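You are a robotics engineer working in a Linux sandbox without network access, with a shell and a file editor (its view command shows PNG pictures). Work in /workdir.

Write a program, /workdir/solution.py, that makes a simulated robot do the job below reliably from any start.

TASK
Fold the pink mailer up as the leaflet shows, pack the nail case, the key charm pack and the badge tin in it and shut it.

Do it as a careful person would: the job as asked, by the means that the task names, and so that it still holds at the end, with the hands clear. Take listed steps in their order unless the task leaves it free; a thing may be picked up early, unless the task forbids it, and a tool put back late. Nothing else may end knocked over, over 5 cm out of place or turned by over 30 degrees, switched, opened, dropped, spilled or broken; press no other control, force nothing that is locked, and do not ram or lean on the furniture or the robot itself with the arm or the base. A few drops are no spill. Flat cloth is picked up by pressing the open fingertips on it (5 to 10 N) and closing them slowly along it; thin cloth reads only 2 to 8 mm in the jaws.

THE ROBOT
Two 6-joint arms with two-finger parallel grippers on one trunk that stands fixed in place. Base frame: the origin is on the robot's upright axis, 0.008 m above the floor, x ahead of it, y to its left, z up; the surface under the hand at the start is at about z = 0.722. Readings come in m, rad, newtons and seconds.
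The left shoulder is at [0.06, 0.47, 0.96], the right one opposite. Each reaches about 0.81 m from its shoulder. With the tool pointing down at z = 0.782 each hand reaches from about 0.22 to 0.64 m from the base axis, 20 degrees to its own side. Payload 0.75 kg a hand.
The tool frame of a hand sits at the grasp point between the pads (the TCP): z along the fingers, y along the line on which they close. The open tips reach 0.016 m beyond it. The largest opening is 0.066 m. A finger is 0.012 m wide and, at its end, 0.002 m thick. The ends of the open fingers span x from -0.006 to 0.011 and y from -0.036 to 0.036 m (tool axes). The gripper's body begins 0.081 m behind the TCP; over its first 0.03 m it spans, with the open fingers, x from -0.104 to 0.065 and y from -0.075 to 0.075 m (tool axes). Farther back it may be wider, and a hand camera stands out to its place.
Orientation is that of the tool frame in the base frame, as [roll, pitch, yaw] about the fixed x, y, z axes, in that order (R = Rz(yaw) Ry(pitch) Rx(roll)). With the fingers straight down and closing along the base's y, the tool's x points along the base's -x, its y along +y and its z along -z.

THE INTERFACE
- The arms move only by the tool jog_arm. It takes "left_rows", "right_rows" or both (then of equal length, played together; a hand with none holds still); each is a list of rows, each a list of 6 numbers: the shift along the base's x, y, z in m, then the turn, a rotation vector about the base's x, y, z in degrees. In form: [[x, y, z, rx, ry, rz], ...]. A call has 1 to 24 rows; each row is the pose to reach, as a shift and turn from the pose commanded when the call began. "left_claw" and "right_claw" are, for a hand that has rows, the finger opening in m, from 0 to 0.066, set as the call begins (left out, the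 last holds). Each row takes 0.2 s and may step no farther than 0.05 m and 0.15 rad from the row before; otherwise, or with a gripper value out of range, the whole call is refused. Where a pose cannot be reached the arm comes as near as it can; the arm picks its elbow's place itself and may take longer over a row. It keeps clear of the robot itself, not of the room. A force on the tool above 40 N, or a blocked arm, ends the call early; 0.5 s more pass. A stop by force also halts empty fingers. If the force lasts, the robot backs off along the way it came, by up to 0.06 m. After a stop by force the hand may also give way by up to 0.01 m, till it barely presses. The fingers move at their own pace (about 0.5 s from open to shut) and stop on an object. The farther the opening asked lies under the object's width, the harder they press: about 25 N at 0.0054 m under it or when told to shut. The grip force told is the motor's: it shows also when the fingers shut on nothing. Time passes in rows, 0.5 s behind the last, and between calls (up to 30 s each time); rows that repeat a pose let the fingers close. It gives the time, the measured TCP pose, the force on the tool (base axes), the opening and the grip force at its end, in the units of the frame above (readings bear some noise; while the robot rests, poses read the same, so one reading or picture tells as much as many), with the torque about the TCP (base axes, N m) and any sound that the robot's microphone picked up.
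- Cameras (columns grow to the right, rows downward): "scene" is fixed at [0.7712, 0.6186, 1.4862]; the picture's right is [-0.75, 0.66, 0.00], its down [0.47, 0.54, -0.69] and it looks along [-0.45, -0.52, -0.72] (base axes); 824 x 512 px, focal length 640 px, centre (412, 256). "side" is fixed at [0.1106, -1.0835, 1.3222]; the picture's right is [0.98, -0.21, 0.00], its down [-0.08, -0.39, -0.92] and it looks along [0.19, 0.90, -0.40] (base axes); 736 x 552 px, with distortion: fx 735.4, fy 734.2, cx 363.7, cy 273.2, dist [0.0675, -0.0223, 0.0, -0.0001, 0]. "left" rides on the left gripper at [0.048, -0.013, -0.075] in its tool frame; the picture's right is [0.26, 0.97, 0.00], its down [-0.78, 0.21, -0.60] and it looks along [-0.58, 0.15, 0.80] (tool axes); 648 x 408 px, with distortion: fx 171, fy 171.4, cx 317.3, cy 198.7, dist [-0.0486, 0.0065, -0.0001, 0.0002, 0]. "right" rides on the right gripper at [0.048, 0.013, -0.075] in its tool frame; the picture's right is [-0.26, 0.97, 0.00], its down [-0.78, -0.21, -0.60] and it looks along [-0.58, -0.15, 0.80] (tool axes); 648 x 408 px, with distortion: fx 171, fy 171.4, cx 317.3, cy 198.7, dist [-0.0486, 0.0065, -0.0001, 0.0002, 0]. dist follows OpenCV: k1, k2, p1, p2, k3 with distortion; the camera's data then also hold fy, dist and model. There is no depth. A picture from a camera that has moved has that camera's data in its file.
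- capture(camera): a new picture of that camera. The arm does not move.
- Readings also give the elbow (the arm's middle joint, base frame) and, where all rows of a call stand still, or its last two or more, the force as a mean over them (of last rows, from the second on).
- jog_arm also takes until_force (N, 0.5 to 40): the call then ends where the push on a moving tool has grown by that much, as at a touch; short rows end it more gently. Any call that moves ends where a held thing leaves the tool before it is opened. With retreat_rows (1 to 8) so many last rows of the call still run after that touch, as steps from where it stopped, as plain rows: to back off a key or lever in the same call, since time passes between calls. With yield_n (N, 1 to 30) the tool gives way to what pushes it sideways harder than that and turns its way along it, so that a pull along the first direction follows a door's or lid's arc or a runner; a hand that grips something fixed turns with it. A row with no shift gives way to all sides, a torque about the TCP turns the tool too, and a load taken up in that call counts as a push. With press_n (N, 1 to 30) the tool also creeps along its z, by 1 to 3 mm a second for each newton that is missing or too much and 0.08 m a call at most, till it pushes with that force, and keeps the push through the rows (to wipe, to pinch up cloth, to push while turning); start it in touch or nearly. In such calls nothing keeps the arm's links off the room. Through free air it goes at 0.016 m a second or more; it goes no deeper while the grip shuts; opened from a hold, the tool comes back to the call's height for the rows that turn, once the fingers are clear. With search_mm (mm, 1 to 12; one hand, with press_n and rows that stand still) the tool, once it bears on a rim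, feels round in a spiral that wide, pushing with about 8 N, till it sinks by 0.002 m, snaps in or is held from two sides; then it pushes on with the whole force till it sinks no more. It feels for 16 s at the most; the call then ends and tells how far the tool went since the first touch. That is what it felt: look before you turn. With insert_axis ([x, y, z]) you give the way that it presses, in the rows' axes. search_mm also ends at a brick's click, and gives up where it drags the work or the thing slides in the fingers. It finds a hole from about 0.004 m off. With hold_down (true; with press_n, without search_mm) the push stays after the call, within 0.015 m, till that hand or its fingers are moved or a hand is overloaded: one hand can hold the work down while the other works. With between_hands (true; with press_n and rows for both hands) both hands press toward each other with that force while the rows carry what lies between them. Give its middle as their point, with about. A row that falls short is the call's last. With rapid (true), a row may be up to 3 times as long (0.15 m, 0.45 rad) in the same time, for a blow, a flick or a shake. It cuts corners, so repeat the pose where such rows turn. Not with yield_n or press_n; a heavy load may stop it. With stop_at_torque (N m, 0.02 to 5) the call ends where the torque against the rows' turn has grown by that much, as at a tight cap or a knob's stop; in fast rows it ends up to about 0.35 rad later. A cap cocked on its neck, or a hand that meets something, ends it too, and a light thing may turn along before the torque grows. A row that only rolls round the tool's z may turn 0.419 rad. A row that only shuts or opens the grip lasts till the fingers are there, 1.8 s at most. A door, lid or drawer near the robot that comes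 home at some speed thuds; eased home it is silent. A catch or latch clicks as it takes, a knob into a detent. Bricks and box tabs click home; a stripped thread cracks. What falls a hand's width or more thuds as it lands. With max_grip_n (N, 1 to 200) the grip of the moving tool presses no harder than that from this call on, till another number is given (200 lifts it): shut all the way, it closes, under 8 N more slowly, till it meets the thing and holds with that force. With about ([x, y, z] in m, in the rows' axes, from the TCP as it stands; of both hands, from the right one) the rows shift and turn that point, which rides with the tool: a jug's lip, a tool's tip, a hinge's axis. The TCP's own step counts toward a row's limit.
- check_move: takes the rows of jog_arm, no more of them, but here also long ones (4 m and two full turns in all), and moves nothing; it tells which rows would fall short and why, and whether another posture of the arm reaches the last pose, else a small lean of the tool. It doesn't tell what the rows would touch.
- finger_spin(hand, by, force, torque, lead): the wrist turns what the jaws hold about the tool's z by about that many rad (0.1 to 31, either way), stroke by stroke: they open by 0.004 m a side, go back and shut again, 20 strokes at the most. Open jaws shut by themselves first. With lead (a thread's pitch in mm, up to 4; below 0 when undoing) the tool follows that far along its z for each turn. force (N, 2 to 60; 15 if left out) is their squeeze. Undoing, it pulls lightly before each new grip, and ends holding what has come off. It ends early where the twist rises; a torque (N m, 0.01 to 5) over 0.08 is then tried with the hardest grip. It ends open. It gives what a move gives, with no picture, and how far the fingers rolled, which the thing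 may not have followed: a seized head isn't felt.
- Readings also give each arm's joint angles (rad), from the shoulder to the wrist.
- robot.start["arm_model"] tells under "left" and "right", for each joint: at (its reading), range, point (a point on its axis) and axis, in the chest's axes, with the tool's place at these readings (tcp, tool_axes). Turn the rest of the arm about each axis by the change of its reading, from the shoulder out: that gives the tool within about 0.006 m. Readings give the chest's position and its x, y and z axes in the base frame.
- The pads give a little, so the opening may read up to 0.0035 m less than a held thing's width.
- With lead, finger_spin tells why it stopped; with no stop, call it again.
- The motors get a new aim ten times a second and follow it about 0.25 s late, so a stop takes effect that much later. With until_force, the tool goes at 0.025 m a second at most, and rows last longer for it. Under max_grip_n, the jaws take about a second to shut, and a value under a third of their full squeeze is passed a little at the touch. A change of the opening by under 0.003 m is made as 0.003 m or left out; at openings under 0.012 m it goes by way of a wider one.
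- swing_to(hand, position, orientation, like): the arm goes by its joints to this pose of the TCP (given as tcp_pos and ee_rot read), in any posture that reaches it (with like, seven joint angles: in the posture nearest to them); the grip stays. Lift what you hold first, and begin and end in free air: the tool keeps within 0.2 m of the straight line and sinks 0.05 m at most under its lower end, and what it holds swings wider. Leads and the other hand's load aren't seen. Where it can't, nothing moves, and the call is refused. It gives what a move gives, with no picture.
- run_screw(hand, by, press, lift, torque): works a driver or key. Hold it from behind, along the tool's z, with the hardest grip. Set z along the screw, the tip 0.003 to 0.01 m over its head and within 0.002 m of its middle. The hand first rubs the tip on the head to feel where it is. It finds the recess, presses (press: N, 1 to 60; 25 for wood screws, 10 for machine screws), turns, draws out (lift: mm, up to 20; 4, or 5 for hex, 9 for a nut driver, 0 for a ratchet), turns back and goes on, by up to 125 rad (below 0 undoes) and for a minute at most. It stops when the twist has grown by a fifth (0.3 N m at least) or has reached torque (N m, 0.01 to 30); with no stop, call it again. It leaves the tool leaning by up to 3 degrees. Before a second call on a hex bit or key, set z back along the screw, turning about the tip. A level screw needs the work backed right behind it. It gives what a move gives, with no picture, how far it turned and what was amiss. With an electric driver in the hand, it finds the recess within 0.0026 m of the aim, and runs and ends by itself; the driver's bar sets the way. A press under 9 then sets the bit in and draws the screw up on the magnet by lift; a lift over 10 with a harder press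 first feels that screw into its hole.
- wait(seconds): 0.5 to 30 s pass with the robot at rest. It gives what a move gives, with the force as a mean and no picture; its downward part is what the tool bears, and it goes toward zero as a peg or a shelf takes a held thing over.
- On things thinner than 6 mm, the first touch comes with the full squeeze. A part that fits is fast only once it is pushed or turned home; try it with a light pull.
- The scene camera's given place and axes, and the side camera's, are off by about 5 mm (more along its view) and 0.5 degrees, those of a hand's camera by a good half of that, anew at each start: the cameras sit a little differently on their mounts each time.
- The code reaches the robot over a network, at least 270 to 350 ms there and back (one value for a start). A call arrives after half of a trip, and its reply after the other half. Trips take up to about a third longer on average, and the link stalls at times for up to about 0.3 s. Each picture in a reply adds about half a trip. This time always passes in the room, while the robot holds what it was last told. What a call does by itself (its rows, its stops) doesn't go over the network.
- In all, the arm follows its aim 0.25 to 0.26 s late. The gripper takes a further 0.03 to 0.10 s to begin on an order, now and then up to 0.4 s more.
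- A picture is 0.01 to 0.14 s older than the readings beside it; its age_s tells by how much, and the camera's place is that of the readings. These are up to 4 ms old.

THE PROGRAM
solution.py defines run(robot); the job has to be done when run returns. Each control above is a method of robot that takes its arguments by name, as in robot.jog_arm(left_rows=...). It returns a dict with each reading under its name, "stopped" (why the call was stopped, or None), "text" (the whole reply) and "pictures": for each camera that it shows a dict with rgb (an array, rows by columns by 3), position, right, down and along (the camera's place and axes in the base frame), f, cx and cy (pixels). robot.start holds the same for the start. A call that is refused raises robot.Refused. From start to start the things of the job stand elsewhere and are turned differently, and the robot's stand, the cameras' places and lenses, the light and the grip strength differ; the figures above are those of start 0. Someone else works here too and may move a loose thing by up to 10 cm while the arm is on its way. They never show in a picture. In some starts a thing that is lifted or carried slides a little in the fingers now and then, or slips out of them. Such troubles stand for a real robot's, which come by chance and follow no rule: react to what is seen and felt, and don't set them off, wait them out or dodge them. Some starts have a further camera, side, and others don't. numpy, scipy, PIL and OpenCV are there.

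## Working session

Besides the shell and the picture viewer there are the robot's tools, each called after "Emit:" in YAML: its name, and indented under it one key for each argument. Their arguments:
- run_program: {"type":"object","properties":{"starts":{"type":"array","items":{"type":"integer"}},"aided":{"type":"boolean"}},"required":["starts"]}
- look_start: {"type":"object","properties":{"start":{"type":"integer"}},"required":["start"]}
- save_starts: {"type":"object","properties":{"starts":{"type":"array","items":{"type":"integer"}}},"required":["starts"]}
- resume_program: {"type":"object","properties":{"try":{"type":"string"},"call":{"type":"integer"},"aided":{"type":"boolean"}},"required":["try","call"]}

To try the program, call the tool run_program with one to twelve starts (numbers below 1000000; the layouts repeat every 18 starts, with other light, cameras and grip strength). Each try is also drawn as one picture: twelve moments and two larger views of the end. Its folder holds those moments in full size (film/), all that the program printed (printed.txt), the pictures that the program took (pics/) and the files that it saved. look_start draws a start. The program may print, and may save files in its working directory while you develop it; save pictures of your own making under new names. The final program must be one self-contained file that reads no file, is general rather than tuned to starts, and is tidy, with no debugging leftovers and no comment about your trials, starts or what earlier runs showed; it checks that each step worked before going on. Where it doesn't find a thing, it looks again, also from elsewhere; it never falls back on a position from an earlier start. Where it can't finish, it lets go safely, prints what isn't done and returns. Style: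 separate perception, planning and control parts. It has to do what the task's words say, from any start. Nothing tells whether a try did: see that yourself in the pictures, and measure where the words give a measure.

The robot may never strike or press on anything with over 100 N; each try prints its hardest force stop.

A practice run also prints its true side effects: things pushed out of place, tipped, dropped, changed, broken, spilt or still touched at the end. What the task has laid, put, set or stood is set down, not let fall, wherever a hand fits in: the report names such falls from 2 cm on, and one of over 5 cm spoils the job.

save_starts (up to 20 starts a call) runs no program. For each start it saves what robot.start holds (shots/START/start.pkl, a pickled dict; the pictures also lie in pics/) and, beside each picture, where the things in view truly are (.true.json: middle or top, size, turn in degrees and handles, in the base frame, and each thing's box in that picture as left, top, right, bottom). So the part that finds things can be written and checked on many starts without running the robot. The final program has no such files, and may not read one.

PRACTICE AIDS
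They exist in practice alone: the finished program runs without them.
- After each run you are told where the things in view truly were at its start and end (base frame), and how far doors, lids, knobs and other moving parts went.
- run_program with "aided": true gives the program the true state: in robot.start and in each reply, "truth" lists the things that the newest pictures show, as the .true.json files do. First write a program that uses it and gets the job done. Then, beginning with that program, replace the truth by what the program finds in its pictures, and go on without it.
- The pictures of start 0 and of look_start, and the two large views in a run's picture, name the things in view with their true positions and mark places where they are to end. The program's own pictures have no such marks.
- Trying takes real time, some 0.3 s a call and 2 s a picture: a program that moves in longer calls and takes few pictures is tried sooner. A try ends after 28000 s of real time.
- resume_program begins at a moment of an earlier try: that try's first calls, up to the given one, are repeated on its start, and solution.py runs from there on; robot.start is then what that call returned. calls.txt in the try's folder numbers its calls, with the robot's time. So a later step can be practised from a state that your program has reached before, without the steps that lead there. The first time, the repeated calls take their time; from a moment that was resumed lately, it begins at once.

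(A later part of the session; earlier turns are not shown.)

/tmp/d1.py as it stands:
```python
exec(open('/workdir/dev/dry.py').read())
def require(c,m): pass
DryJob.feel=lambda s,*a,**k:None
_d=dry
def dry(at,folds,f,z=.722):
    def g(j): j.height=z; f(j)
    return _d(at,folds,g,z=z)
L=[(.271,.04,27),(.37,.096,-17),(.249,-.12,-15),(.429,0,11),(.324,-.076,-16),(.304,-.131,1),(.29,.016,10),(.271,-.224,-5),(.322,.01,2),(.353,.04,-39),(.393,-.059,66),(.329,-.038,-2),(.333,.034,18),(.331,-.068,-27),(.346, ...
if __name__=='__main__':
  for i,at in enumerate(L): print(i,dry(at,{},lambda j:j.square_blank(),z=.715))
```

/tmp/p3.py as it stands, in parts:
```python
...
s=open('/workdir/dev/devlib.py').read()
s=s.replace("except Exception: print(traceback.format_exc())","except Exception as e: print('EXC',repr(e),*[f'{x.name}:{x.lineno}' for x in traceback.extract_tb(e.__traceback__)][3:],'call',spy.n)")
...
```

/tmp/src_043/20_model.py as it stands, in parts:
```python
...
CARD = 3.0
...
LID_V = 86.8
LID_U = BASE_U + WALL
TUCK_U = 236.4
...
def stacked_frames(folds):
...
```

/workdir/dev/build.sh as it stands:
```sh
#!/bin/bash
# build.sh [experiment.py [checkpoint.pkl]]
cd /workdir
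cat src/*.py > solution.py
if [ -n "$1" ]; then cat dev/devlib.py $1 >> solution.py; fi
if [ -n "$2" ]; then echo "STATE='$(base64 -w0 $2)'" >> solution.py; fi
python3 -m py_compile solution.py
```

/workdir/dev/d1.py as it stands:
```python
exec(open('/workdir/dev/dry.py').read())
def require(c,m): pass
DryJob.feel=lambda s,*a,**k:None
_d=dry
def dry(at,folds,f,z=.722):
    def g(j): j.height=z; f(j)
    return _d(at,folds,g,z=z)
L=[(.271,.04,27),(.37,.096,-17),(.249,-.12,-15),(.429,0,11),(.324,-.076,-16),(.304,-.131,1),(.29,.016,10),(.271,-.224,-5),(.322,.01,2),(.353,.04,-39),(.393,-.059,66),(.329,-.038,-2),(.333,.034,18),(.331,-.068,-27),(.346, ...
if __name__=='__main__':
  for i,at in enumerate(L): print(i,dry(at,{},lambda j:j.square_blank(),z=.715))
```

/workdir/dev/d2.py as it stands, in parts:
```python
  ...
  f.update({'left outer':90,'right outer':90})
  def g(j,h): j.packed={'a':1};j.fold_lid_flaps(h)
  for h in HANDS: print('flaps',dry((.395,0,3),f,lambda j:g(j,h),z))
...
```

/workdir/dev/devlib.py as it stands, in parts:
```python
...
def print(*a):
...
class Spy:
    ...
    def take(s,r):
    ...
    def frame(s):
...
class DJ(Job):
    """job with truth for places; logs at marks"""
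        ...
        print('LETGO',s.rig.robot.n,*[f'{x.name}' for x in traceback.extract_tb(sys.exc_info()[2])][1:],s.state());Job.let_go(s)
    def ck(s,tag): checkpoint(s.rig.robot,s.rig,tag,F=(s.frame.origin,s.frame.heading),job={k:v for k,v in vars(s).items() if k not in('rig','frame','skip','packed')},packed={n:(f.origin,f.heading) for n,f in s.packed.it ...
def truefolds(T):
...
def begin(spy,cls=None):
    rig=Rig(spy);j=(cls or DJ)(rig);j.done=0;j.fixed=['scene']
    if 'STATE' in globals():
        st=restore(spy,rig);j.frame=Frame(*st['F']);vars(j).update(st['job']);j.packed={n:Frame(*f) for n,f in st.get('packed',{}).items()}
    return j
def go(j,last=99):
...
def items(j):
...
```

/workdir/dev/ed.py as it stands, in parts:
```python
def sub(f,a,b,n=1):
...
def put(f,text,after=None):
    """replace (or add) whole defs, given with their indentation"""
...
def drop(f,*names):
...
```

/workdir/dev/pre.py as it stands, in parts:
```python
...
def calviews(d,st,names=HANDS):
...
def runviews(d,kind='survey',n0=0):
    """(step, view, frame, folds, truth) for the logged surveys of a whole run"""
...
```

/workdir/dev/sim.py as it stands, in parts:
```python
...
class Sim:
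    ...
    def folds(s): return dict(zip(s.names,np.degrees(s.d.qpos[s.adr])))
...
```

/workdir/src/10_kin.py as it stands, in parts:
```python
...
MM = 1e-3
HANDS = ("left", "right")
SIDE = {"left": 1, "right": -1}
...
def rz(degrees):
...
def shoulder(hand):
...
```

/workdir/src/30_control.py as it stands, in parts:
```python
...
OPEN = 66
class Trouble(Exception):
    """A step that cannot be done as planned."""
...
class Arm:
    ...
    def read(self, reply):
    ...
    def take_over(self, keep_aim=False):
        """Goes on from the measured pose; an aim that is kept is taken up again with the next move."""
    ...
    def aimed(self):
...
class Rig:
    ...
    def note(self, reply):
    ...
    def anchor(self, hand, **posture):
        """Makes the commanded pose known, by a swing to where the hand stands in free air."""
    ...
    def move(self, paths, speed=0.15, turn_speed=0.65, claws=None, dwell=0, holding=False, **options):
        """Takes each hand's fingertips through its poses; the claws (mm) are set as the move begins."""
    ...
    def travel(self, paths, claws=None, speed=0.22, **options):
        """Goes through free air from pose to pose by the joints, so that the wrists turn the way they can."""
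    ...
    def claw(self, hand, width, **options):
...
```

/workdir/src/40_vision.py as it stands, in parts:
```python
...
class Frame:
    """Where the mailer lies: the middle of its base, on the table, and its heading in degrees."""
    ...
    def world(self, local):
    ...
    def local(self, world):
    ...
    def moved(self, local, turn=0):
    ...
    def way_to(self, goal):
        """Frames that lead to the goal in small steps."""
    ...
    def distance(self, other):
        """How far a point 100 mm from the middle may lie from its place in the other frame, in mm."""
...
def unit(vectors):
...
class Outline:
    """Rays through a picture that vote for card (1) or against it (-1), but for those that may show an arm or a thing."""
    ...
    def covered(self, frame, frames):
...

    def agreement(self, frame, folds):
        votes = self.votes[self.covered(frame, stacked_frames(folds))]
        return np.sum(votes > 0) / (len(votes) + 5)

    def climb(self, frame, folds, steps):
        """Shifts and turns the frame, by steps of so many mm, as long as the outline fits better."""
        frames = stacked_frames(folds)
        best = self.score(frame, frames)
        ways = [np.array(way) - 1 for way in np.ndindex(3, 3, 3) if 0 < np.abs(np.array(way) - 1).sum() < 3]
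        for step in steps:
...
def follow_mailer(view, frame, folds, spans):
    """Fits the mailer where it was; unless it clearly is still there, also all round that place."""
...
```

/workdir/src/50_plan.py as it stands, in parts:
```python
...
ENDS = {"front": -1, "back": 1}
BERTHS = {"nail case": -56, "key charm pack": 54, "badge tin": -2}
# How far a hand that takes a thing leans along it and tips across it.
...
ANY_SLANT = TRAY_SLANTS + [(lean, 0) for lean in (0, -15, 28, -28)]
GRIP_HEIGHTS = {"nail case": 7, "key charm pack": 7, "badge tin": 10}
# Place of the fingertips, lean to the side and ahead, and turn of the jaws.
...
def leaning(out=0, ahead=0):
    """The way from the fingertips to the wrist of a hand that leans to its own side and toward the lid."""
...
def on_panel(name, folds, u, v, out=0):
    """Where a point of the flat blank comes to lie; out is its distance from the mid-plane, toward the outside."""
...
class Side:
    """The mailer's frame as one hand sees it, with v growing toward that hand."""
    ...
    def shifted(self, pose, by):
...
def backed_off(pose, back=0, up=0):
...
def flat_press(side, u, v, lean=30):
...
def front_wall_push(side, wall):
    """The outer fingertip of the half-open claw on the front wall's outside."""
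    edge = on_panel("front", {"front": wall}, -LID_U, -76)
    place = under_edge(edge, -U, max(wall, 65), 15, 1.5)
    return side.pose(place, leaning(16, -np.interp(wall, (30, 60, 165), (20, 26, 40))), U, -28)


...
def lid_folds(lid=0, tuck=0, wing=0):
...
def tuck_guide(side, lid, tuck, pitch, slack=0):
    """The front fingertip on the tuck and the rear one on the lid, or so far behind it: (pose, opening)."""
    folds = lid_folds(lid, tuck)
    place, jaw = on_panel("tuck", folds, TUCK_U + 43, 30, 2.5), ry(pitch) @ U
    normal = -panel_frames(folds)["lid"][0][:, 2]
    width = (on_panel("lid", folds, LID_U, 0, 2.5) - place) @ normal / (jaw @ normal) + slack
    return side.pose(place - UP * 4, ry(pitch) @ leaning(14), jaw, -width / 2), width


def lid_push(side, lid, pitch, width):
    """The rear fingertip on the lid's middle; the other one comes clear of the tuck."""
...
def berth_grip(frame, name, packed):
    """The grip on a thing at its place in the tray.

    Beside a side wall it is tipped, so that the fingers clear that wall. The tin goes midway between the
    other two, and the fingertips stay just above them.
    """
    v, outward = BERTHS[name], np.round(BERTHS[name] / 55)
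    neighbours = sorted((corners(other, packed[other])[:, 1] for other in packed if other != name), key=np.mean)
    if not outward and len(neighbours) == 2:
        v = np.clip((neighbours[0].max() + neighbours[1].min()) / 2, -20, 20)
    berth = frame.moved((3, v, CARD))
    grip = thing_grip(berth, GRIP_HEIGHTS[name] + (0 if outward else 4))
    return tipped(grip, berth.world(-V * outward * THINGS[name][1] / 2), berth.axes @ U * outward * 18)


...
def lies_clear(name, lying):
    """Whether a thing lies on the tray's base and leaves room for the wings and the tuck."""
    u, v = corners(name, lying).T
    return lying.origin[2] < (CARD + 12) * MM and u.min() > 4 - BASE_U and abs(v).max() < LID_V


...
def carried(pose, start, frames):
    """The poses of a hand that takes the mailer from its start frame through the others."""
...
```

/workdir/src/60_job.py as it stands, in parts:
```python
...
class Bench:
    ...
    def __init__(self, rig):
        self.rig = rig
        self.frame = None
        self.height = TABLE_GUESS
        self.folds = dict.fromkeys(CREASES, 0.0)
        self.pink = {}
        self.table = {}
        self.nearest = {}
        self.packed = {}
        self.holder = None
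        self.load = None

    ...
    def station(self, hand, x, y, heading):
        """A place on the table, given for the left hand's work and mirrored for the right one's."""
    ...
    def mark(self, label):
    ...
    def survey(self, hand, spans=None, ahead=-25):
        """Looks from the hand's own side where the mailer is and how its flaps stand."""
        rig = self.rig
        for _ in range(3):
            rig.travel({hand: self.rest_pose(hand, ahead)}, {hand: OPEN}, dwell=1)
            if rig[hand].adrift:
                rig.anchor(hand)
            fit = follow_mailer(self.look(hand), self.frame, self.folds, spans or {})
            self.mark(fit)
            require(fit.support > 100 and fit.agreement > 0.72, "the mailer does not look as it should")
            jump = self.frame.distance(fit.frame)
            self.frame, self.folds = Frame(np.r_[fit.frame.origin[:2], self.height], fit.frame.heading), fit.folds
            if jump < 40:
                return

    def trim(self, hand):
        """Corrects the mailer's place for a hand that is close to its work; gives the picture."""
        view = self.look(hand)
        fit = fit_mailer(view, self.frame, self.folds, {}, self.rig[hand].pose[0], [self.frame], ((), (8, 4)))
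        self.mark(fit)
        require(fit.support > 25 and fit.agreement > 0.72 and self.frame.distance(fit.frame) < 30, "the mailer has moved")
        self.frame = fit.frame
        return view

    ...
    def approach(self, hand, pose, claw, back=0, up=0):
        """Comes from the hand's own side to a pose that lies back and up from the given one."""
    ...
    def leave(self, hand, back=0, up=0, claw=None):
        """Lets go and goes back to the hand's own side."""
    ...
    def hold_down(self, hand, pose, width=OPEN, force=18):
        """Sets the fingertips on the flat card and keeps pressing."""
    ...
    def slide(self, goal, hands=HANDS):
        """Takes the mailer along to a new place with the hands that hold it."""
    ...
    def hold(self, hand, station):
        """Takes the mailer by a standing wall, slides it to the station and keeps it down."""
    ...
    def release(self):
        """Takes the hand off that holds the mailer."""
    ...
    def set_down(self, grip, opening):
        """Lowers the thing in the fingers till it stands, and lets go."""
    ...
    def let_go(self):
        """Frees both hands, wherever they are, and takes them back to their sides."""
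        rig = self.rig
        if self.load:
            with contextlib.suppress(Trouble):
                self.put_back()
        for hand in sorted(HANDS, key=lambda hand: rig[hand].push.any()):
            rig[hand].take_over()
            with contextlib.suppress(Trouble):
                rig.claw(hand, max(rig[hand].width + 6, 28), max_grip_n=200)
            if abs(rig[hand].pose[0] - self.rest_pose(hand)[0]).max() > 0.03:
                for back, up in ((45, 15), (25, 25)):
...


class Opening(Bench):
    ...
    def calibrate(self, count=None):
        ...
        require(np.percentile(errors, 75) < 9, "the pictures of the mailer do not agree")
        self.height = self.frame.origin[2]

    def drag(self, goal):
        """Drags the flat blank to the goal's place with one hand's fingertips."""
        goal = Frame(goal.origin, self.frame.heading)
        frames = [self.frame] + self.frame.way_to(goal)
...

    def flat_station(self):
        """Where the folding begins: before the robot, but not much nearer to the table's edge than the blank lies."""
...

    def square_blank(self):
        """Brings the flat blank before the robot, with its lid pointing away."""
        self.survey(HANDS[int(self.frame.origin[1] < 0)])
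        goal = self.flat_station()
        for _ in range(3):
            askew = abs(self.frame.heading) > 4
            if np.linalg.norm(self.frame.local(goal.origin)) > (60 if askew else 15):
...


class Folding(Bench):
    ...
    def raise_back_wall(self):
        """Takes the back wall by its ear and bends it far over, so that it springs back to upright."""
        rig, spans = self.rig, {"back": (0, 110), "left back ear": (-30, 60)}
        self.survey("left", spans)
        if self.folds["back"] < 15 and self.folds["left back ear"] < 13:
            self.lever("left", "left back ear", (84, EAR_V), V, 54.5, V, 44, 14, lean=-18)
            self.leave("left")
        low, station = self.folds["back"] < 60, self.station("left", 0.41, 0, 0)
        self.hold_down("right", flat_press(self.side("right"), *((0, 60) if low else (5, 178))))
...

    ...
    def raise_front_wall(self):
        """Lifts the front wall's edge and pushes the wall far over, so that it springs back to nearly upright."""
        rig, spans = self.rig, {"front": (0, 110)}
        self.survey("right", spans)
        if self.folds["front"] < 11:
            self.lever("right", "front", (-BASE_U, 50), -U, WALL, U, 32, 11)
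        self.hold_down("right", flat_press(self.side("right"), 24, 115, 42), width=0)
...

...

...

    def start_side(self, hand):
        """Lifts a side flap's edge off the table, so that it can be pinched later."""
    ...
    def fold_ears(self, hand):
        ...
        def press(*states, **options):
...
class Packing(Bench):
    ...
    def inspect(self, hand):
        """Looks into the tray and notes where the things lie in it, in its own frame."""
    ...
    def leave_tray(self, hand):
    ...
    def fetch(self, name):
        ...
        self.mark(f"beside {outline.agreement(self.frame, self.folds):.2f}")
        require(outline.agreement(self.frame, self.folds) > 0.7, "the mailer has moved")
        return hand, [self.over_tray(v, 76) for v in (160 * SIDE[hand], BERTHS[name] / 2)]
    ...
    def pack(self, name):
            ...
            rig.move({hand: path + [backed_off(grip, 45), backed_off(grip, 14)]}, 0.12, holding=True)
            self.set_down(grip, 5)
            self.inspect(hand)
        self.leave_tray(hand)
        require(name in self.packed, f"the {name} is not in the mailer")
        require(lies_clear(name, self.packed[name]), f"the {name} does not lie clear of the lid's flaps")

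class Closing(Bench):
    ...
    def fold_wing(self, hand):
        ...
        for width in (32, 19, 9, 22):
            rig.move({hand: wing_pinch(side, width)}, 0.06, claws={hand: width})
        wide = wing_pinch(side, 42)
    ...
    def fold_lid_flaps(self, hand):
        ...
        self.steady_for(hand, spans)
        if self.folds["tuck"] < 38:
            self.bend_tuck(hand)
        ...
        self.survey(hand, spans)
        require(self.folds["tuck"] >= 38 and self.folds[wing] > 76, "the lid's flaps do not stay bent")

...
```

```bash
cd /workdir && python3 - <<'E'
exec(open('dev/ed.py').read())
# plan
sub('50','BERTHS = {"nail case": -56, "key charm pack": 54,','BERTHS = {"nail case": -58.5, "key charm pack": 53.5,')
sub('50','"badge tin": 10}','"badge tin": 11}')
sub('50','(0 if outward else 4))','(0 if outward else 7))')
sub('50','leaning(16, -np.interp(wall, (30, 60, 165), (20, 26, 40)))','leaning(16, -np.interp(wall, (30, 60, 165), (18, 26, 40)))')
put('50','''
def tuck_lift(side, lid, tuck):
    """The shut claw, from the side, under the tuck."""
    return side.pose(on_panel("tuck", lid_folds(lid, tuck), TUCK_U + 42, 65, -24), leaning(68, 4), U)
''',after='wing_pinch')
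sub('50','abs(v).max() < LID_V\n','abs(v).max() < LID_V - 3\n')
# job
sub('60','''            rig[hand].take_over()
            with contextlib.suppress(Trouble):
                rig.claw(''','''            with contextlib.suppress(Trouble):
                rig.press({hand: 0})
                rig.claw(''')
drop('60','drag','turn')
put('60','''
    def lean_for(self, hand, path, width):
        """Sets the fingertips on the card to drag it; an arm that draws in loses some of its push, so it gets more."""
        outward = unit(path[-1][0] - path[0][0])[:2] @ unit((path[0][0] - shoulder(hand))[:2])
        self.hold_down(hand, path[0], width, 14 - 7 * outward)

    def drag(self, goal):
        """Drags the flat blank to the goal's place with one hand's fingertips."""
        goal = Frame(goal.origin, self.frame.heading)
        frames = [self.frame] + self.frame.way_to(goal)

        def path(hand, turn):
            touch = self.side(hand).pose((20, 0, CARD + 1.5) + rz(turn) @ V * 30, rz(turn) @ leaning(22), rz(turn) @ U)
            return carried(touch, self.frame, frames)

        hand, turn = max(itertools.product(HANDS, range(-180, 180, 15)),
                         key=lambda way: min(map(self.rig[way[0]].ease, path(*way))))
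        self.lean_for(hand, path(hand, turn), OPEN)
        self.slide(goal, [hand])
        self.leave(hand, up=40)
        self.survey(hand)

    def turn(self, goal):
        """Turns and shifts the mailer toward the goal, with both hands' fingertips on its flat side flaps."""
        by = goal.heading - self.frame.heading
        by = np.clip(by + np.clip(by, -4, 4), -48, 48)
        frames = [self.frame] + self.frame.way_to(Frame(goal.origin, self.frame.heading + by))
        across = rz(-self.frame.heading - by / 2) @ V * (125 if abs(self.frame.heading) < 50 else 105)
        paths = {hand: [flat_press(Side(Frame(frame.world(across * SIDE[hand]), 0), hand), 0, 0, 33) for frame in frames]
                 for hand in HANDS}
        for hand, path in paths.items():
            self.lean_for(hand, path, 0)
        self.rig.move(paths, 0.04)
        self.frame = frames[-1]
        for hand in HANDS:
            self.leave(hand, up=40)
        self.survey("left")

    def bring(self, goal):
        """Brings the mailer to a place while its side flaps still lie flat."""
        for _ in range(5):
            if self.frame.distance(goal) < 20:
                return
            far = np.linalg.norm(self.frame.local(goal.origin)) > 50
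            (self.drag if far and self.folds["back"] < 15 else self.turn)(goal)
        require(self.frame.distance(goal) < 30, "the mailer does not follow the fingers")
''',after='slide')
put('60','''
    def square_blank(self):
        """Brings the flat blank before the robot, with its lid pointing away."""
        self.survey(HANDS[int(self.frame.origin[1] < 0)])
        self.bring(self.flat_station)
''')
drop('60','flat_station')
sub('60','''        self.frame = None
''','''        self.frame = self.flat_station = None
''')
sub('60','''        goal = self.flat_station()
        halfway''','''        goal = self.flat_station
        halfway''')
sub('60','''        self.height = self.frame.origin[2]
''','''        self.height = self.frame.origin[2]
        # The folding begins before the robot, but not much nearer to the table's edge than the blank first lay.
        ahead = self.flat_station.origin[0] if self.flat_station else np.clip(self.frame.origin[0] - 0.08, 0.325, 0.34)
        self.flat_station = self.station("left", ahead, 0.01, 0)
''')
sub('60','''        self.survey("left", spans)
        if self.folds["back"] < 15 and self.folds["left back ear"] < 13:
''','''        self.survey("left", spans)
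        if self.folds["back"] < 15 and self.folds["left back ear"] < 13:
            self.bring(self.flat_station, 30)
''')
sub('60','''    def bring(self, goal):
        """Brings the mailer to a place while its side flaps still lie flat."""''','''    def bring(self, goal, within=20):
        """Brings the mailer within so many mm of a place, while its side flaps still lie flat."""''')
sub('60','self.frame.distance(goal) < 20:','self.frame.distance(goal) < within:')
sub('60','self.station("left", 0.41, 0, 0)','self.station("left", 0.427, 0, 4)')
sub('60','''        self.survey("right", spans)
        if self.folds["front"] < 11:''','''        self.survey("right", spans)
        self.bring(self.station("left", 0.422, 0, 0))
        if self.folds["front"] < 11:''')
sub('60','''            self.set_down(grip, 5)
            self.inspect(hand)
        self.leave_tray(hand)
        require(name in self.packed, f"the {name} is not in the mailer")
        require(lies_clear(name, self.packed[name]), f"the {name} does not lie clear of the lid's flaps")''','''            self.set_down(grip, 4)
            self.inspect(hand)
        self.leave_tray(hand)
        require(name in self.packed, f"the {name} is not in the mailer")
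        require(not path or lies_clear(name, self.packed[name]), f"the {name} does not lie clear of the lid's flaps")''')
sub('60','if self.folds["tuck"] < 38:','if self.folds["tuck"] < 25:')
sub('60','self.folds["tuck"] >= 38 and self.folds[wing] > 76','self.folds["tuck"] >= 25 and self.folds[wing] > 66')
put('60','''
    def lift_lid(self, hand):
        """Opens a lid again that has come down with its tuck outside."""
        side = self.side(hand)
        path = [tuck_lift(side, lid, self.folds["tuck"]) for lid in np.linspace(self.folds["lid"], -12, 9)]
        self.approach(hand, path[0], 0, back=55)
        self.rig.move({hand: path + path[-2:-6:-1] + [side.shifted(path[-5], V * 110)]}, 0.08)
        self.folds["lid"] = 25

    def shut_lid(self, hand):
        """Leads the tuck in behind the front wall with one fingertip while the other one brings the lid down."""
        rig, side, lid = self.rig, self.side(hand), self.folds["lid"] + self.folds["back"] - 90
        states = [(lid, self.folds["tuck"], 6, 26), (4, 82, 8, 21), (8, 97, 8, 19), (18, 104, 4, 7), (30, 111, 0, 0),
                  (42, 118, -10, 0), (53, 123, -20, 0), (62, 123, -28, 0), (69, 116, -32, 0)]
        guides = [tuck_guide(side, max(lid, state[0]), *state[1:]) for state in states]
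        pose, width = guides[0]
        rig.travel({hand: [side.shifted(pose, (-20, 120, 40)), backed_off(pose, up=35)]}, {hand: width})
        for pose, width in guides:
            rig.move({hand: pose}, 0.05, 0.3, claws={hand: width})
            self.mark("lid guided")
        for state in ((74, -15, 53), (78, -8, 60), (90, 0, OPEN)):
            rig.move({hand: lid_push(side, *state)}, 0.03, 0.3, claws={hand: state[2]})
        rig.press({hand: 10})
        ajar = (rig[hand].pose[0] - rig[hand].aimed[0])[2] / MM
        self.mark(f"pressed, ajar {ajar:.1f}")
        rig.press({hand: 0})
        rig.move({hand: backed_off(rig[hand].aimed, up=25)}, 0.02)
        self.folds.update(lid=90, tuck=90)
        self.leave(hand, up=30)
        require(ajar < 7, "the lid does not go right down")

    def shut(self):
        hand, spans = "left", {"lid": (0, 92), "tuck": (30, 100)}
        self.release()
        self.survey(hand, spans)
        if self.folds["lid"] < 15:
            self.hold(hand, self.station(hand, 0.385, 0.06, 0))
            self.release()
        elif self.folds["lid"] > 40:
            require(self.folds["tuck"] < 75, "something in the mailer keeps the lid ajar")
            self.lift_lid(hand)
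            self.survey(hand, spans)
        self.shut_lid(hand)
        self.survey(hand, spans)
        require(self.folds["lid"] > 80, "the lid does not stay shut")
''',after='fold_lid_flaps')
sub('50','@ normal / (jaw @ normal) + slack\n','@ normal / (jaw @ normal) + slack\n    width = min(width, OPEN)\n')
E
sed -i 's/def g(j): j.height=z; f(j)/def g(j): j.height=z; j.flat_station=j.station("left",np.clip(at[0]-.08,.325,.34),.01,0); f(j)/' /tmp/d1.py; cp /tmp/d1.py dev/
cat > /tmp/d3.py <<'E'
__name__='x'
exec(open('/tmp/d1.py').read())
for z in (.712,.745):
  print(z)
  for i,at in enumerate(L):
    r=dry(at,{},lambda j:j.square_blank(),z)
    if 'bad' in r or i in(14,): print(i,r)
  f={'back':83}
  print('back',dry((.33,.01,0),{},lambda j:j.raise_back_wall(),z))
  for at in ((.403,0,0),(.44,0,0),(.41,0,-4),(.33,.03,5),(.42,.1,10),(.42,-.1,-10),(.51,0,0)): print('front',at,dry(at,f,lambda j:j.raise_front_wall(),z))
  f['front']=78
  for at in ((.44,0,0),(.422,-.018,0)):print('side',dry(at,f,lambda j:j.start_side('left'),z))
  print('ears',dry((.44,0,0),f,lambda j:j.fold_ears('left'),z))
  f.update({'left outer':90,'right outer':90,'back':90})
  for l,t in((0,54),(30,50),(54,44),(74,48)): print('shut',l,dry((.41,0.05,0),{**f,'tuck':t,'lid':l},lambda j:j.shut(),z))
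E
python3 /tmp/d3.py | cut -c1-230
```

```text
0.712
14 t85 l: sh<39 el>108 q4<98 wr 21..73 q6<139 r: sh<47 el>86 q4<95 wr 20..73 q6<134
back t107 l: sh<66 el>52 q4<130 wr 25..92 q6<163 r: sh<49 el>83 q4<59 wr 22..73 q6<108
front (0.403, 0, 0) t58 l: sh<59 el>63 q4<52 wr 34..73 q6<54 r: sh<61 el>56 q4<76 wr 37..86 q6<125
front (0.44, 0, 0) t58 l: sh<62 el>56 q4<48 wr 34..73 q6<57 r: sh<68 el>41 q4<69 wr 39..94 q6<118
front (0.41, 0, -4) t58 l: sh<57 el>66 q4<53 wr 32..73 q6<60 r: sh<61 el>55 q4<82 wr 34..85 q6<127
front (0.33, 0.03, 5) t91 l: sh<58 el>64 q4<89 wr 26..73 q6<136 r: sh<63 el>51 q4<79 wr 24..87 q6<124
front (0.42, 0.1, 10) t90 l: sh<58 el>64 q4<66 wr 32..73 q6<128 r: sh<63 el>51 q4<79 wr 31..87 q6<124
front (0.42, -0.1, -10) t91 l: sh<62 el>55 q4<62 wr 31..73 q6<110 r: sh<65 el>47 q4<67 wr 33..92 q6<128
front (0.51, 0, 0) t91 l: sh<60 el>60 q4<59 wr 32..73 q6<108 r: sh<64 el>49 q4<72 wr 32..90 q6<121
side t31 l: sh<64 el>54 q4<26 wr 43..97 q6<146
side t30 l: sh<65 el>53 q4<25 wr 42..98 q6<143
ears t57 l: sh<60 el>68 q4<115 wr 28..73 q6<161 r: sh<40 el>87 q4<26 wr 20..73 q6<133
shut 0 t55 l: sh<36 el>58 q4<65 wr 20..83 q6<124
shut 30 t32 l: sh<38 el>71 q4<59 wr 21..73 q6<67
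shut 54 t50 l: sh<38 el>67 q4<103 wr 21..76 q6<155
shut 74 t50 l: sh<43 el>67 q4<107 wr 21..76 q6<162
0.745
14 t85 l: sh<34 el>103 q4<85 wr 21..73 q6<125 r: sh<42 el>85 q4<83 wr 21..74 q6<120
back t105 l: sh<62 el>54 q4<131 wr 25..94 q6<166 r: sh<45 el>84 q4<51 wr 25..72 q6<104
front (0.403, 0, 0) t59 l: sh<55 el>64 q4<49 wr 38..75 q6<53 r: sh<57 el>57 q4<72 wr 38..89 q6<119
front (0.44, 0, 0) t59 l: sh<58 el>57 q4<46 wr 39..78 q6<56 r: sh<64 el>42 q4<65 wr 41..97 q6<113
front (0.41, 0, -4) t58 l: sh<54 el>67 q4<50 wr 35..77 q6<59 r: sh<58 el>56 q4<76 wr 34..88 q6<120
front (0.33, 0.03, 5) t91 l: sh<55 el>65 q4<78 wr 26..78 q6<124 r: sh<60 el>52 q4<74 wr 26..90 q6<118
front (0.42, 0.1, 10) t93 l: sh<55 el>65 q4<60 wr 36..78 q6<120 r: sh<60 el>52 q4<74 wr 33..90 q6<118
front (0.42, -0.1, -10) t92 l: sh<59 el>56 q4<57 wr 33..75 q6<104 r: sh<62 el>48 q4<63 wr 36..95 q6<120
front (0.51, 0, 0) t92 l: sh<56 el>61 q4<54 wr 34..76 q6<102 r: sh<61 el>50 q4<68 wr 34..92 q6<116
side t31 l: sh<60 el>56 q4<26 wr 47..99 q6<146
side t30 l: sh<61 el>54 q4<25 wr 46..101 q6<143
ears t57 l: sh<56 el>70 q4<109 wr 31..75 q6<154 r: sh<36 el>83 q4<23 wr 25..78 q6<134
shut 0 t55 l: sh<35 el>51 q4<54 wr 24..89 q6<127
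shut 30 t32 l: sh<35 el>67 q4<49 wr 24..78 q6<65
shut 54 t50 l: sh<36 el>62 q4<101 wr 24..82 q6<149
shut 74 t50 l: sh<37 el>63 q4<105 wr 24..81 q6<157
```

```bash
cd /workdir && sed -i 's/self.station("left", 0.422, 0, 0)/self.station("left", 0.419, 0, 0)/' src/60_job.py && cat >> dev/devlib.py <<'E'
def refresh(j,n):
    """after a resume at another call than the checkpoint's (hands in free air)"""
    j.rig.robot.n=n;j.rig.note(j.rig.robot.start);j.rig.robot.take(j.rig.robot.start);j.holder=None
    for h in HANDS: j.rig[h].take_over();j.rig.anchor(h)
E
python3 - <<'E'
exec(open('/workdir/dev/ed.py').read())
sub('dev/devlib.py',"job={k:v for k,v in vars(s).items() if k not in('rig','frame','skip','packed')}","FS=s.flat_station and s.flat_station.origin,job={k:v for k,v in vars(s).items() if k not in('rig','frame','skip','packed','flat_station')}")
sub('dev/devlib.py',"vars(j).update(st['job']);","vars(j).update(st['job']);j.flat_station=Frame(st['FS'],0) if st.get('FS') is not None else None;")
E
cat > dev/e21.py <<'E'
def main(spy):
    j=begin(spy);refresh(j,739);j.frame=Frame((.389,.066,j.height),7);j.folds.update(lid=70,tuck=50);go(j)
E
dev/build.sh dev/e21.py runs/044_start31/ck_17.pkl
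```

```text
(no output)
```

Emit:
resume_program:
  try: "044_start31"
  call: 739
  aided: true

```text
start 31: the program ran to its end; ended at 1759 s after 179 calls; force stops 2, the hardest at 48 N; side effects: none; picture: runs/045_start31/film.png
truly, at the start (base frame, m): pink mailer middle [0.331, -0.068, 0.733], turned -117.0 degrees; nail case middle [0.297, -0.449, 0.74], turned 121.0 degrees; pink mailer inside top [0.334, -0.07, 0.734], turned -117.0 degrees; key charm pack middle [0.423, -0.359, 0.74], turned 98.0 degrees; badge tin middle [0.342, 0.228, 0.74], turned 27.0 degrees; pink mailer right lid wing middle [0.441, -0.248, 0.733], turned to 0.0 degrees (shut 90.0, open 0.0); pink mailer front wall middle [0.251, -0.027, 0.733], turned to 0.0 degrees (shut 90.0, open 0.0); pink mailer left front ear middle [0.307, 0.081, 0.733], turned to -0.0 degrees (shut 90.0, open 0.0); pink mailer left outer wall middle [0.39, 0.048, 0.733], turned to -0.0 degrees (shut 90.0, open 0.0); pink mailer right back ear middle [0.355, -0.216, 0.733], turned to 0.0 degrees (shut 90.0, open 0.0); pink mailer left wall top middle [0.406, 0.079, 0.733], turned to 0.0 degrees (shut 90.0, open 0.0); pink mailer left inner wall middle [0.422, 0.109, 0.733], turned to 0.0 degrees (shut 90.0, open 0.0); pink mailer right inner wall middle [0.24, -0.245, 0.733], turned to 0.0 degrees (shut 90.0, open 0.0); pink mailer left back ear middle [0.466, -0.001, 0.733], turned to 0.0 degrees (shut 90.0, open 0.0); pink mailer back wall middle [0.412, -0.109, 0.733], turned to -0.0 degrees (shut 90.0, open 0.0); pink mailer right front ear middle [0.196, -0.135, 0.733], turned to -0.0 degrees (shut 90.0, open 0.0)
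truly, at the end (base frame, m): pink mailer middle [0.378, -0.011, 0.733], turned -93.0 degrees; nail case middle [0.372, -0.05, 0.743], turned 177.0 degrees; pink mailer inside top [0.382, -0.011, 0.734], turned -93.0 degrees; key charm pack middle [0.375, 0.057, 0.743], turned -95.0 degrees; badge tin middle [0.384, 0.003, 0.744], turned -4.0 degrees; pink mailer tuck flap middle [0.311, -0.007, 0.873], turned to -3.1 degrees (shut 90.0, open 0.0); pink mailer right lid wing middle [0.375, -0.121, 0.826], turned to 1.4 degrees (shut 90.0, open 0.0); pink mailer lid middle [0.383, -0.011, 0.826], turned to 52.8 degrees (shut 90.0, open 0.0); pink mailer left lid wing middle [0.387, 0.099, 0.825], turned to 6.2 degrees (shut 90.0, open 0.0); pink mailer back wall middle [0.434, -0.014, 0.765], turned to 95.1 degrees (shut 90.0, open 0.0); pink mailer right back ear middle [0.432, -0.135, 0.763], turned to -10.0 degrees (shut 90.0, open 0.0); pink mailer right outer wall middle [0.37, -0.14, 0.733], turned to 0.0 degrees (shut 90.0, open 0.0); pink mailer right front ear middle [0.282, -0.126, 0.733], turned to 0.4 degrees (shut 90.0, open 0.0); pink mailer front wall middle [0.288, -0.005, 0.733], turned to 0.1 degrees (shut 90.0, open 0.0); pink mailer right wall top middle [0.368, -0.175, 0.733], turned to -0.1 degrees (shut 90.0, open 0.0); pink mailer left inner wall middle [0.389, 0.188, 0.733], turned to 0.1 degrees (shut 90.0, open 0.0)
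truly, parts that move: pink mailer right lid wing turns from 90 (shut) to 0 (open) degrees: 0 at the start, -12.9 to 1.7 on the way, 1.4 at the end; pink mailer front wall turns from 90 (shut) to 0 (open) degrees: 0 at the start, 0 to 0.4 on the way, 0.1 at the end; pink mailer left front ear turns from 90 (shut) to 0 (open) degrees: -0 at the start, -0 to 0.7 on the way, 0.4 at the end; pink mailer left outer wall turns from 90 (shut) to 0 (open) degrees: -0 at the start, -0.2 to 0.8 on the way, 0 at the end; pink mailer right back ear turns from 90 (shut) to 0 (open) degrees: 0 at the start, -27.8 to 0 on the way, -10 at the end; pink mailer left wall top turns from 90 (shut) to 0 (open) degrees: 0 at the start, -0.1 to 0 on the way, -0 at the end; pink mailer left inner wall turns from 90 (shut) to 0 (open) degrees: 0 at the start, 0 to 0.2 on the way, 0.1 at the end; pink mailer right inner wall turns from 90 (shut) to 0 (open) degrees: 0 at the start, 0 to 10.5 on the way, 0.1 at the end
```

```bash
cd /workdir && dev/o 170
```

```text
== runs/045_start31
745 survey l [144.0, 0.93] d[-7.9 81.5 1.1] 1.8 rw:90/1 t:40/-3 l:40/53 rbe:83/-10 lw:85/6 ro:86/0 rt:83/-0 ri:95/0 li:95/0 rfe:85/0 (378,-9,-4) bw=95 liw=0 llw=6 lwt=-0 
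748 lid guided t1516 (378,-9,-4) fw=0 lbe=-6 lfe=0 low=0 | l w66 q0 F[ 2 -1 5] e[ 0 -1 0]
750 lid guided t1518 (378,-9,-4) | l w66 q0 F[-6 7 2] e[0 0 0]
752 lid guided t1520 (378,-9,-4) | l w66 q0 F[-10 9 1] e[1 0 2]
754 lid guided t1522 (378,-9,-4) | l w66 q0 F[ 13 -13 -3] e[-1 0 -1]
756 lid guided t1524 (378,-9,-4) | l w57 q0 F[ 12 -12 -4] e[ 0 0 -1]
758 lid guided t1526 (378,-9,-4) | l w49 q0 F[ 11 -12 -3] e[ 0 0 -1]
760 lid guided t1528 (378,-9,-4) | l w49 q0 F[ 8 -13 -6] e[-1 0 -2]
762 lid guided t1530 (378,-9,-4) bw=99 | l w49 q0 F[ 1 -1 5] e[1 1 1]
764 lid guided t1533 (378,-9,-4) bw=102 l=56 | l w53 q0 F[ 2 -1 4] e[-1 -1 0]
769 pressed, ajar -9.2 t1540 (378,-9,-4) bw=118 l=64 | l w66 q0 F[0 0 4] e[-4 6 -9]
774 survey l [137.0, 0.91] d[ 3.7 66.2 1.1] 1.6 rw:90/1 t:52/-3 l:30/53 rbe:83/-10 lw:85/6 ro:87/0 rt:83/-0 ri:95/0 li:95/0 rfe:85/0 (378,-9,-4) bw=95 l=53
Could not shut the lid: the lid does not stay shut.
LETGO 774 shut require (378,-9,-4) 
788 survey l [135.0, 0.96] d[-2.4 65.9 1.1] 1.2 rw:90/1 t:32/-3 l:38/53 lw:85/6 rbe:83/-10 ro:87/0 rt:83/-0 rfe:85/0 li:95/0 ri:95/0 (378,-9,-4) 
791 lid guided t1577 (378,-9,-4) | l w61 q0 F[ 2 -1 5] e[-2 0 2]
793 lid guided t1579 (378,-9,-4) | l w66 q0 F[-11 11 1] e[1 0 1]
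795 lid guided t1581 (378,-9,-4) | l w66 q0 F[-12 12 1] e[ 0 -1 2]
797 lid guided t1582 (378,-9,-4) | l w66 q0 F[ 13 -14 -4] e[ 0 0 -1]
799 lid guided t1585 (378,-9,-4) | l w58 q0 F[ 13 -14 -3] e[ 0 0 -1]
801 lid guided t1587 (378,-10,-3) | l w49 q0 F[ 11 -12 -4] e[ 0 0 -1]
803 lid guided t1589 (378,-11,-3) | l w49 q0 F[ 9 -13 -6] e[ 0 0 -1]
805 lid guided t1591 (378,-11,-3) bw=98 | l w49 q1 F[ 1 -2 6] e[ 0 -1 1]
807 lid guided t1593 (378,-11,-3) bw=101 l=55 | l w53 q0 F[ 1 -2 5] e[1 0 1]
812 pressed, ajar -8.8 t1600 (378,-10,-3) bw=120 l=64 | l w66 q0 F[0 0 4] e[-5 5 -9]
819 survey l [233.0, 0.89] d[ 11.1 131.9 1.1] 0.4 rw:91/1 t:54/-3 l:13/53 rbe:83/-10 ro:87/0 rt:83/-0 rfe:85/0 ri:95/0 lw:85/6 li:95/0 (378,-11,-3) bw=95 l=53
Could not shut the lid: the lid does not stay shut.
LETGO 819 shut require (378,-11,-3) 
833 survey l [173.0, 0.87] d[ 11.6 133.1 1.1] 0.7 t:46/-3 rw:91/1 l:41/53 lw:85/6 rbe:83/-10 ro:87/0 rfe:85/0 f:92/0 rt:83/-0 li:95/0 (378,-11,-3) 
838 survey l [226.0, 0.85] d[ 11.8 132.9 1.1] 0.7 t:51/-3 rw:91/1 l:11/53 lw:85/6 rbe:83/-10 ro:87/0 rfe:85/0 f:92/0 rt:83/-0 li:95/0 (378,-11,-3) 
841 lid guided t1656 (378,-11,-3) | l w66 q0 F[ 1 -1 5] e[-1 -1 2]
843 lid guided t1658 (378,-11,-3) | l w66 q0 F[ 1 -2 5] e[0 0 2]
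845 lid guided t1660 (378,-11,-3) | l w66 q0 F[ 2 -2 6] e[-1 0 3]
847 lid guided t1661 (378,-11,-3) | l w56 q0 F[ 15 -10 -1] e[-1 -1 -1]
849 lid guided t1664 (378,-11,-3) | l w50 q0 F[ 13 -11 -4] e[-1 0 -1]
851 lid guided t1666 (378,-11,-3) | l w50 q0 F[ 12 -10 -5] e[ 0 0 -1]
853 lid guided t1668 (378,-11,-3) | l w47 q0 F[ 10 -10 -5] e[-1 1 -2]
855 lid guided t1670 (378,-11,-3) | l w47 q0 F[0 0 4] e[0 0 1]
857 lid guided t1672 (378,-11,-3) | l w53 q0 F[ 0 -1 4] e[0 1 1]
862 pressed, ajar -8.2 t1679 (378,-11,-3) | l w66 q0 F[0 0 4] e[-3 5 -8]
867 survey l [235.0, 0.88] d[ 11.3 133.6 1.1] 0.3 t:51/-3 rw:91/1 l:12/53 lw:85/6 rbe:83/-10 ro:87/0 rfe:85/0 f:92/0 rt:83/-0 li:95/0 (378,-11,-3) 
Could not shut the lid: the lid does not stay shut.
LETGO 867 shut require (378,-11,-3) 
879 survey l [161.0, 0.87] d[ 11.5 134.9 1.1] 0.5 t:46/-3 rw:91/1 l:36/53 lw:85/6 rbe:83/-10 ro:87/0 rfe:85/0 f:92/0 rt:83/-0 li:95/0 (378,-11,-3) 
882 lid guided t1711 (378,-11,-3) | l w66 q0 F[1 0 5] e[-2 -2 3]
884 lid guided t1713 (378,-11,-3) | l w66 q0 F[-11 8 2] e[1 1 2]
886 lid guided t1715 (378,-11,-3) | l w66 q0 F[-11 8 4] e[0 1 2]
888 lid guided t1717 (378,-11,-3) | l w66 q0 F[ 13 -10 -5] e[ 0 1 -1]
890 lid guided t1719 (378,-11,-3) | l w61 q0 F[ 12 -11 -4] e[-1 1 -1]
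892 lid guided t1721 (378,-11,-3) | l w51 q0 F[ 12 -10 -5] e[-1 0 -1]
894 lid guided t1723 (378,-11,-3) | l w48 q0 F[ 10 -10 -5] e[-1 0 -1]
896 lid guided t1725 (378,-11,-3) | l w48 q0 F[ 0 -1 4] e[0 0 1]
898 lid guided t1727 (378,-11,-3) | l w53 q0 F[1 0 5] e[1 0 1]
903 pressed, ajar -8.8 t1734 (378,-11,-3) | l w66 q0 F[1 0 4] e[-4 5 -9]
908 survey l [193.0, 0.86] d[ 9.8 132.8 1.1] -0.4 t:92/-3 rw:91/1 l:6/53 lw:85/6 rbe:83/-10 ro:87/0 rfe:85/0 f:92/0 rt:83/-0 li:95/0 (378,-11,-3) 
Could not shut the lid: the lid does not stay shut.
LETGO 908 shut require (378,-11,-3) 
EXC gave up shut the lid (378,-11,-3) bw=95 lbe=-6 llw=6 l=53 rbe=-10 tf=-3
```

```bash
cd /workdir && cat > /tmp/v1.py <<'E'
exec(open('/workdir/dev/pre.py').read())
def pr(o,F,f):
    c=o.covered(F,stacked_frames(f));v=o.votes;return np.sum(c&(v>0))/(c.sum()+5),np.sum(c&(v>0))/(np.sum(v>0)+5)
for s in (0,3,25,31,32):
    R=[]
    for st,v,F,f,T in runviews(f'runs/044_start{s}'):
        R.append((*pr(Outline(v,F.origin),F,f),st))
    R=np.array(R);print(s,len(R),'prec',np.sort(R[:,0])[[0,1,len(R)//2]].round(2).tolist(),'rec',np.sort(R[:,1])[[0,1,len(R)//2]].round(2).tolist(),R[R[:,1].argmin(),2])
st=pickle.load(open('runs/044_start31/ck_17.pkl','rb'))
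for v in calviews('runs/045_start31',st):
    v.table,v.pink=st['job']['table'][v.name],st['job']['pink'][v.name]
    fit=follow_mailer(v,Frame((.389,.066,st['job']['height']),7),{**st['job']['folds'],'lid':40},{});print(np.round(pr(Outline(v,fit.frame.origin),fit.frame,fit.folds),2).tolist(),end='')
E
python3 /tmp/v1.py
```

```text
0 40 prec [0.81, 0.82, 0.94] rec [0.59, 0.62, 0.83] 17.0
3 40 prec [0.84, 0.85, 0.95] rec [0.9, 0.91, 0.96] 18.0
25 40 prec [0.8, 0.84, 0.96] rec [0.56, 0.58, 0.94] 17.0
31 46 prec [0.86, 0.87, 0.94] rec [0.76, 0.78, 0.91] 18.0
32 40 prec [0.85, 0.87, 0.97] rec [0.71, 0.72, 0.84] 17.0
[0.94, 0.6][0.93, 0.59][0.92, 0.58][0.95, 0.62][0.95, 0.64][0.92, 0.68][0.89, 0.63][0.94, 0.65][0.92, 0.64][0.92, 0.64][0.87, 0.69]
```

```bash
cd /workdir && python3 - <<'E'
s=open('/tmp/v1.py').read()
s=s.replace("return np.sum(c&(v>0))/(c.sum()+5),np.sum(c&(v>0))/(np.sum(v>0)+5)","b=np.any([o.covered(F.moved(rz(a)@U*45),stacked_frames(f)) for a in (45,135,225,315)],0)&~c;return np.sum(c&(v>0))/(c.sum()+5),1-np.sum(b&(v>0))/(b.sum()+5)")
exec(s)
E
```

```text
0 40 prec [0.81, 0.82, 0.94] rec [0.96, 0.97, 0.99] 10.0
3 40 prec [0.84, 0.85, 0.95] rec [0.96, 0.96, 0.99] 6.0
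25 40 prec [0.8, 0.84, 0.96] rec [0.97, 0.97, 0.99] 5.0
31 46 prec [0.86, 0.87, 0.94] rec [0.82, 0.83, 0.99] 18.0
32 40 prec [0.85, 0.87, 0.97] rec [0.95, 0.95, 0.98] 5.0
[0.94, 0.58][0.93, 0.61][0.92, 0.61][0.95, 0.63][0.95, 0.7][0.92, 0.67][0.89, 0.59][0.94, 0.67][0.92, 0.66][0.92, 0.63][0.87, 0.79]
```

```bash
cd /workdir && python3 - <<'E'
exec(open('/workdir/dev/ed.py').read())
put('40','''
    def agreement(self, frame, folds):
        """The share of card within the outline, less its share in a band round it."""
        frames = stacked_frames(folds)
        inside = self.covered(frame, frames)
        band = np.any([self.covered(frame.moved(rz(way) @ U * 45), frames) for way in range(45, 360, 90)], 0) & ~inside
        within, around = (np.sum(self.votes[part] > 0) / (part.sum() + 5) for part in (inside, band))
        return max(0, within - around)
''')
sub('60','fit.support > 100 and fit.agreement > 0.72','fit.support > 100 and fit.agreement > 0.68')
sub('60','fit.support > 25 and fit.agreement > 0.72','fit.support > 25 and fit.agreement > 0.6')
sub('60','self.folds) > 0.7, "the mailer has moved"','self.folds) > 0.6, "the mailer has moved"')
E
cat > /tmp/v2.py <<'E'
exec(open('/workdir/dev/pre.py').read())
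for s in (0,3,25,31,32):
    print(s,[(st,round(float(Outline(v,F.origin).agreement(F,f)),2)) for st,v,F,f,T in runviews(f'runs/044_start{s}','trim')])
E
python3 /tmp/v2.py | tr -d ' '; grep -h beside runs/044*/out.txt | awk '{printf $3" "}'
cat > dev/e22.py <<'E'
class P(DJ):
    provoke=False
    def shut_lid(s,hand):
        if not s.provoke: return DJ.shut_lid(s,hand)
        s.provoke=False;rig,side=s.rig,s.side(hand)
        def pose(a,out=2.5): return side.pose(on_panel('lid',lid_folds(a),LID_U+85,60,out+8),leaning(65,4),U)
        s.approach(hand,pose(-8),0,back=60);rig.move({hand:[pose(a) for a in range(0,86,10)]},0.06);s.leave(hand,up=60);s.folds.update(lid=90,tuck=90)
        raise Trouble('provoked')
def main(spy):
    j=begin(spy,P);j.skip=('wall g','tuck g','back ear g','lowered','side flap g','front 1');j.provoke=spy.frame().heading>20;go(j)
E
dev/build.sh dev/e22.py
```

```text
0[(5,0.98),(6,0.96),(6,0.97),(7,0.91),(7,0.94),(7,0.92),(8,0.96),(13,0.93),(13,0.9),(14,0.91),(14,0.89),(15,0.93),(15,0.91)]
3[(5,0.95),(6,0.92),(6,0.98),(7,0.93),(8,0.92),(13,0.96),(13,0.91),(14,0.9),(14,0.92),(15,0.92),(15,0.93)]
25[(5,0.97),(6,0.92),(6,0.94),(7,0.94),(7,0.96),(8,0.89),(8,0.9),(13,0.96),(13,0.94),(14,0.93),(14,0.91),(15,0.93),(15,0.91)]
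31[(5,0.98),(6,0.97),(6,0.97),(6,0.99),(7,0.95),(8,0.94),(13,0.95),(13,0.93),(14,0.9),(14,0.92),(15,0.93),(15,0.93)]
32[(5,0.98),(6,0.97),(6,0.98),(7,0.94),(7,0.94),(8,0.95),(13,0.96),(13,0.92),(14,0.92),(14,0.89),(15,0.93),(15,0.89)]
0.93 0.94 0.91 0.87 0.85 0.94 0.94 0.95 0.87 0.85 0.87 0.92 0.94 0.93 0.88 
```

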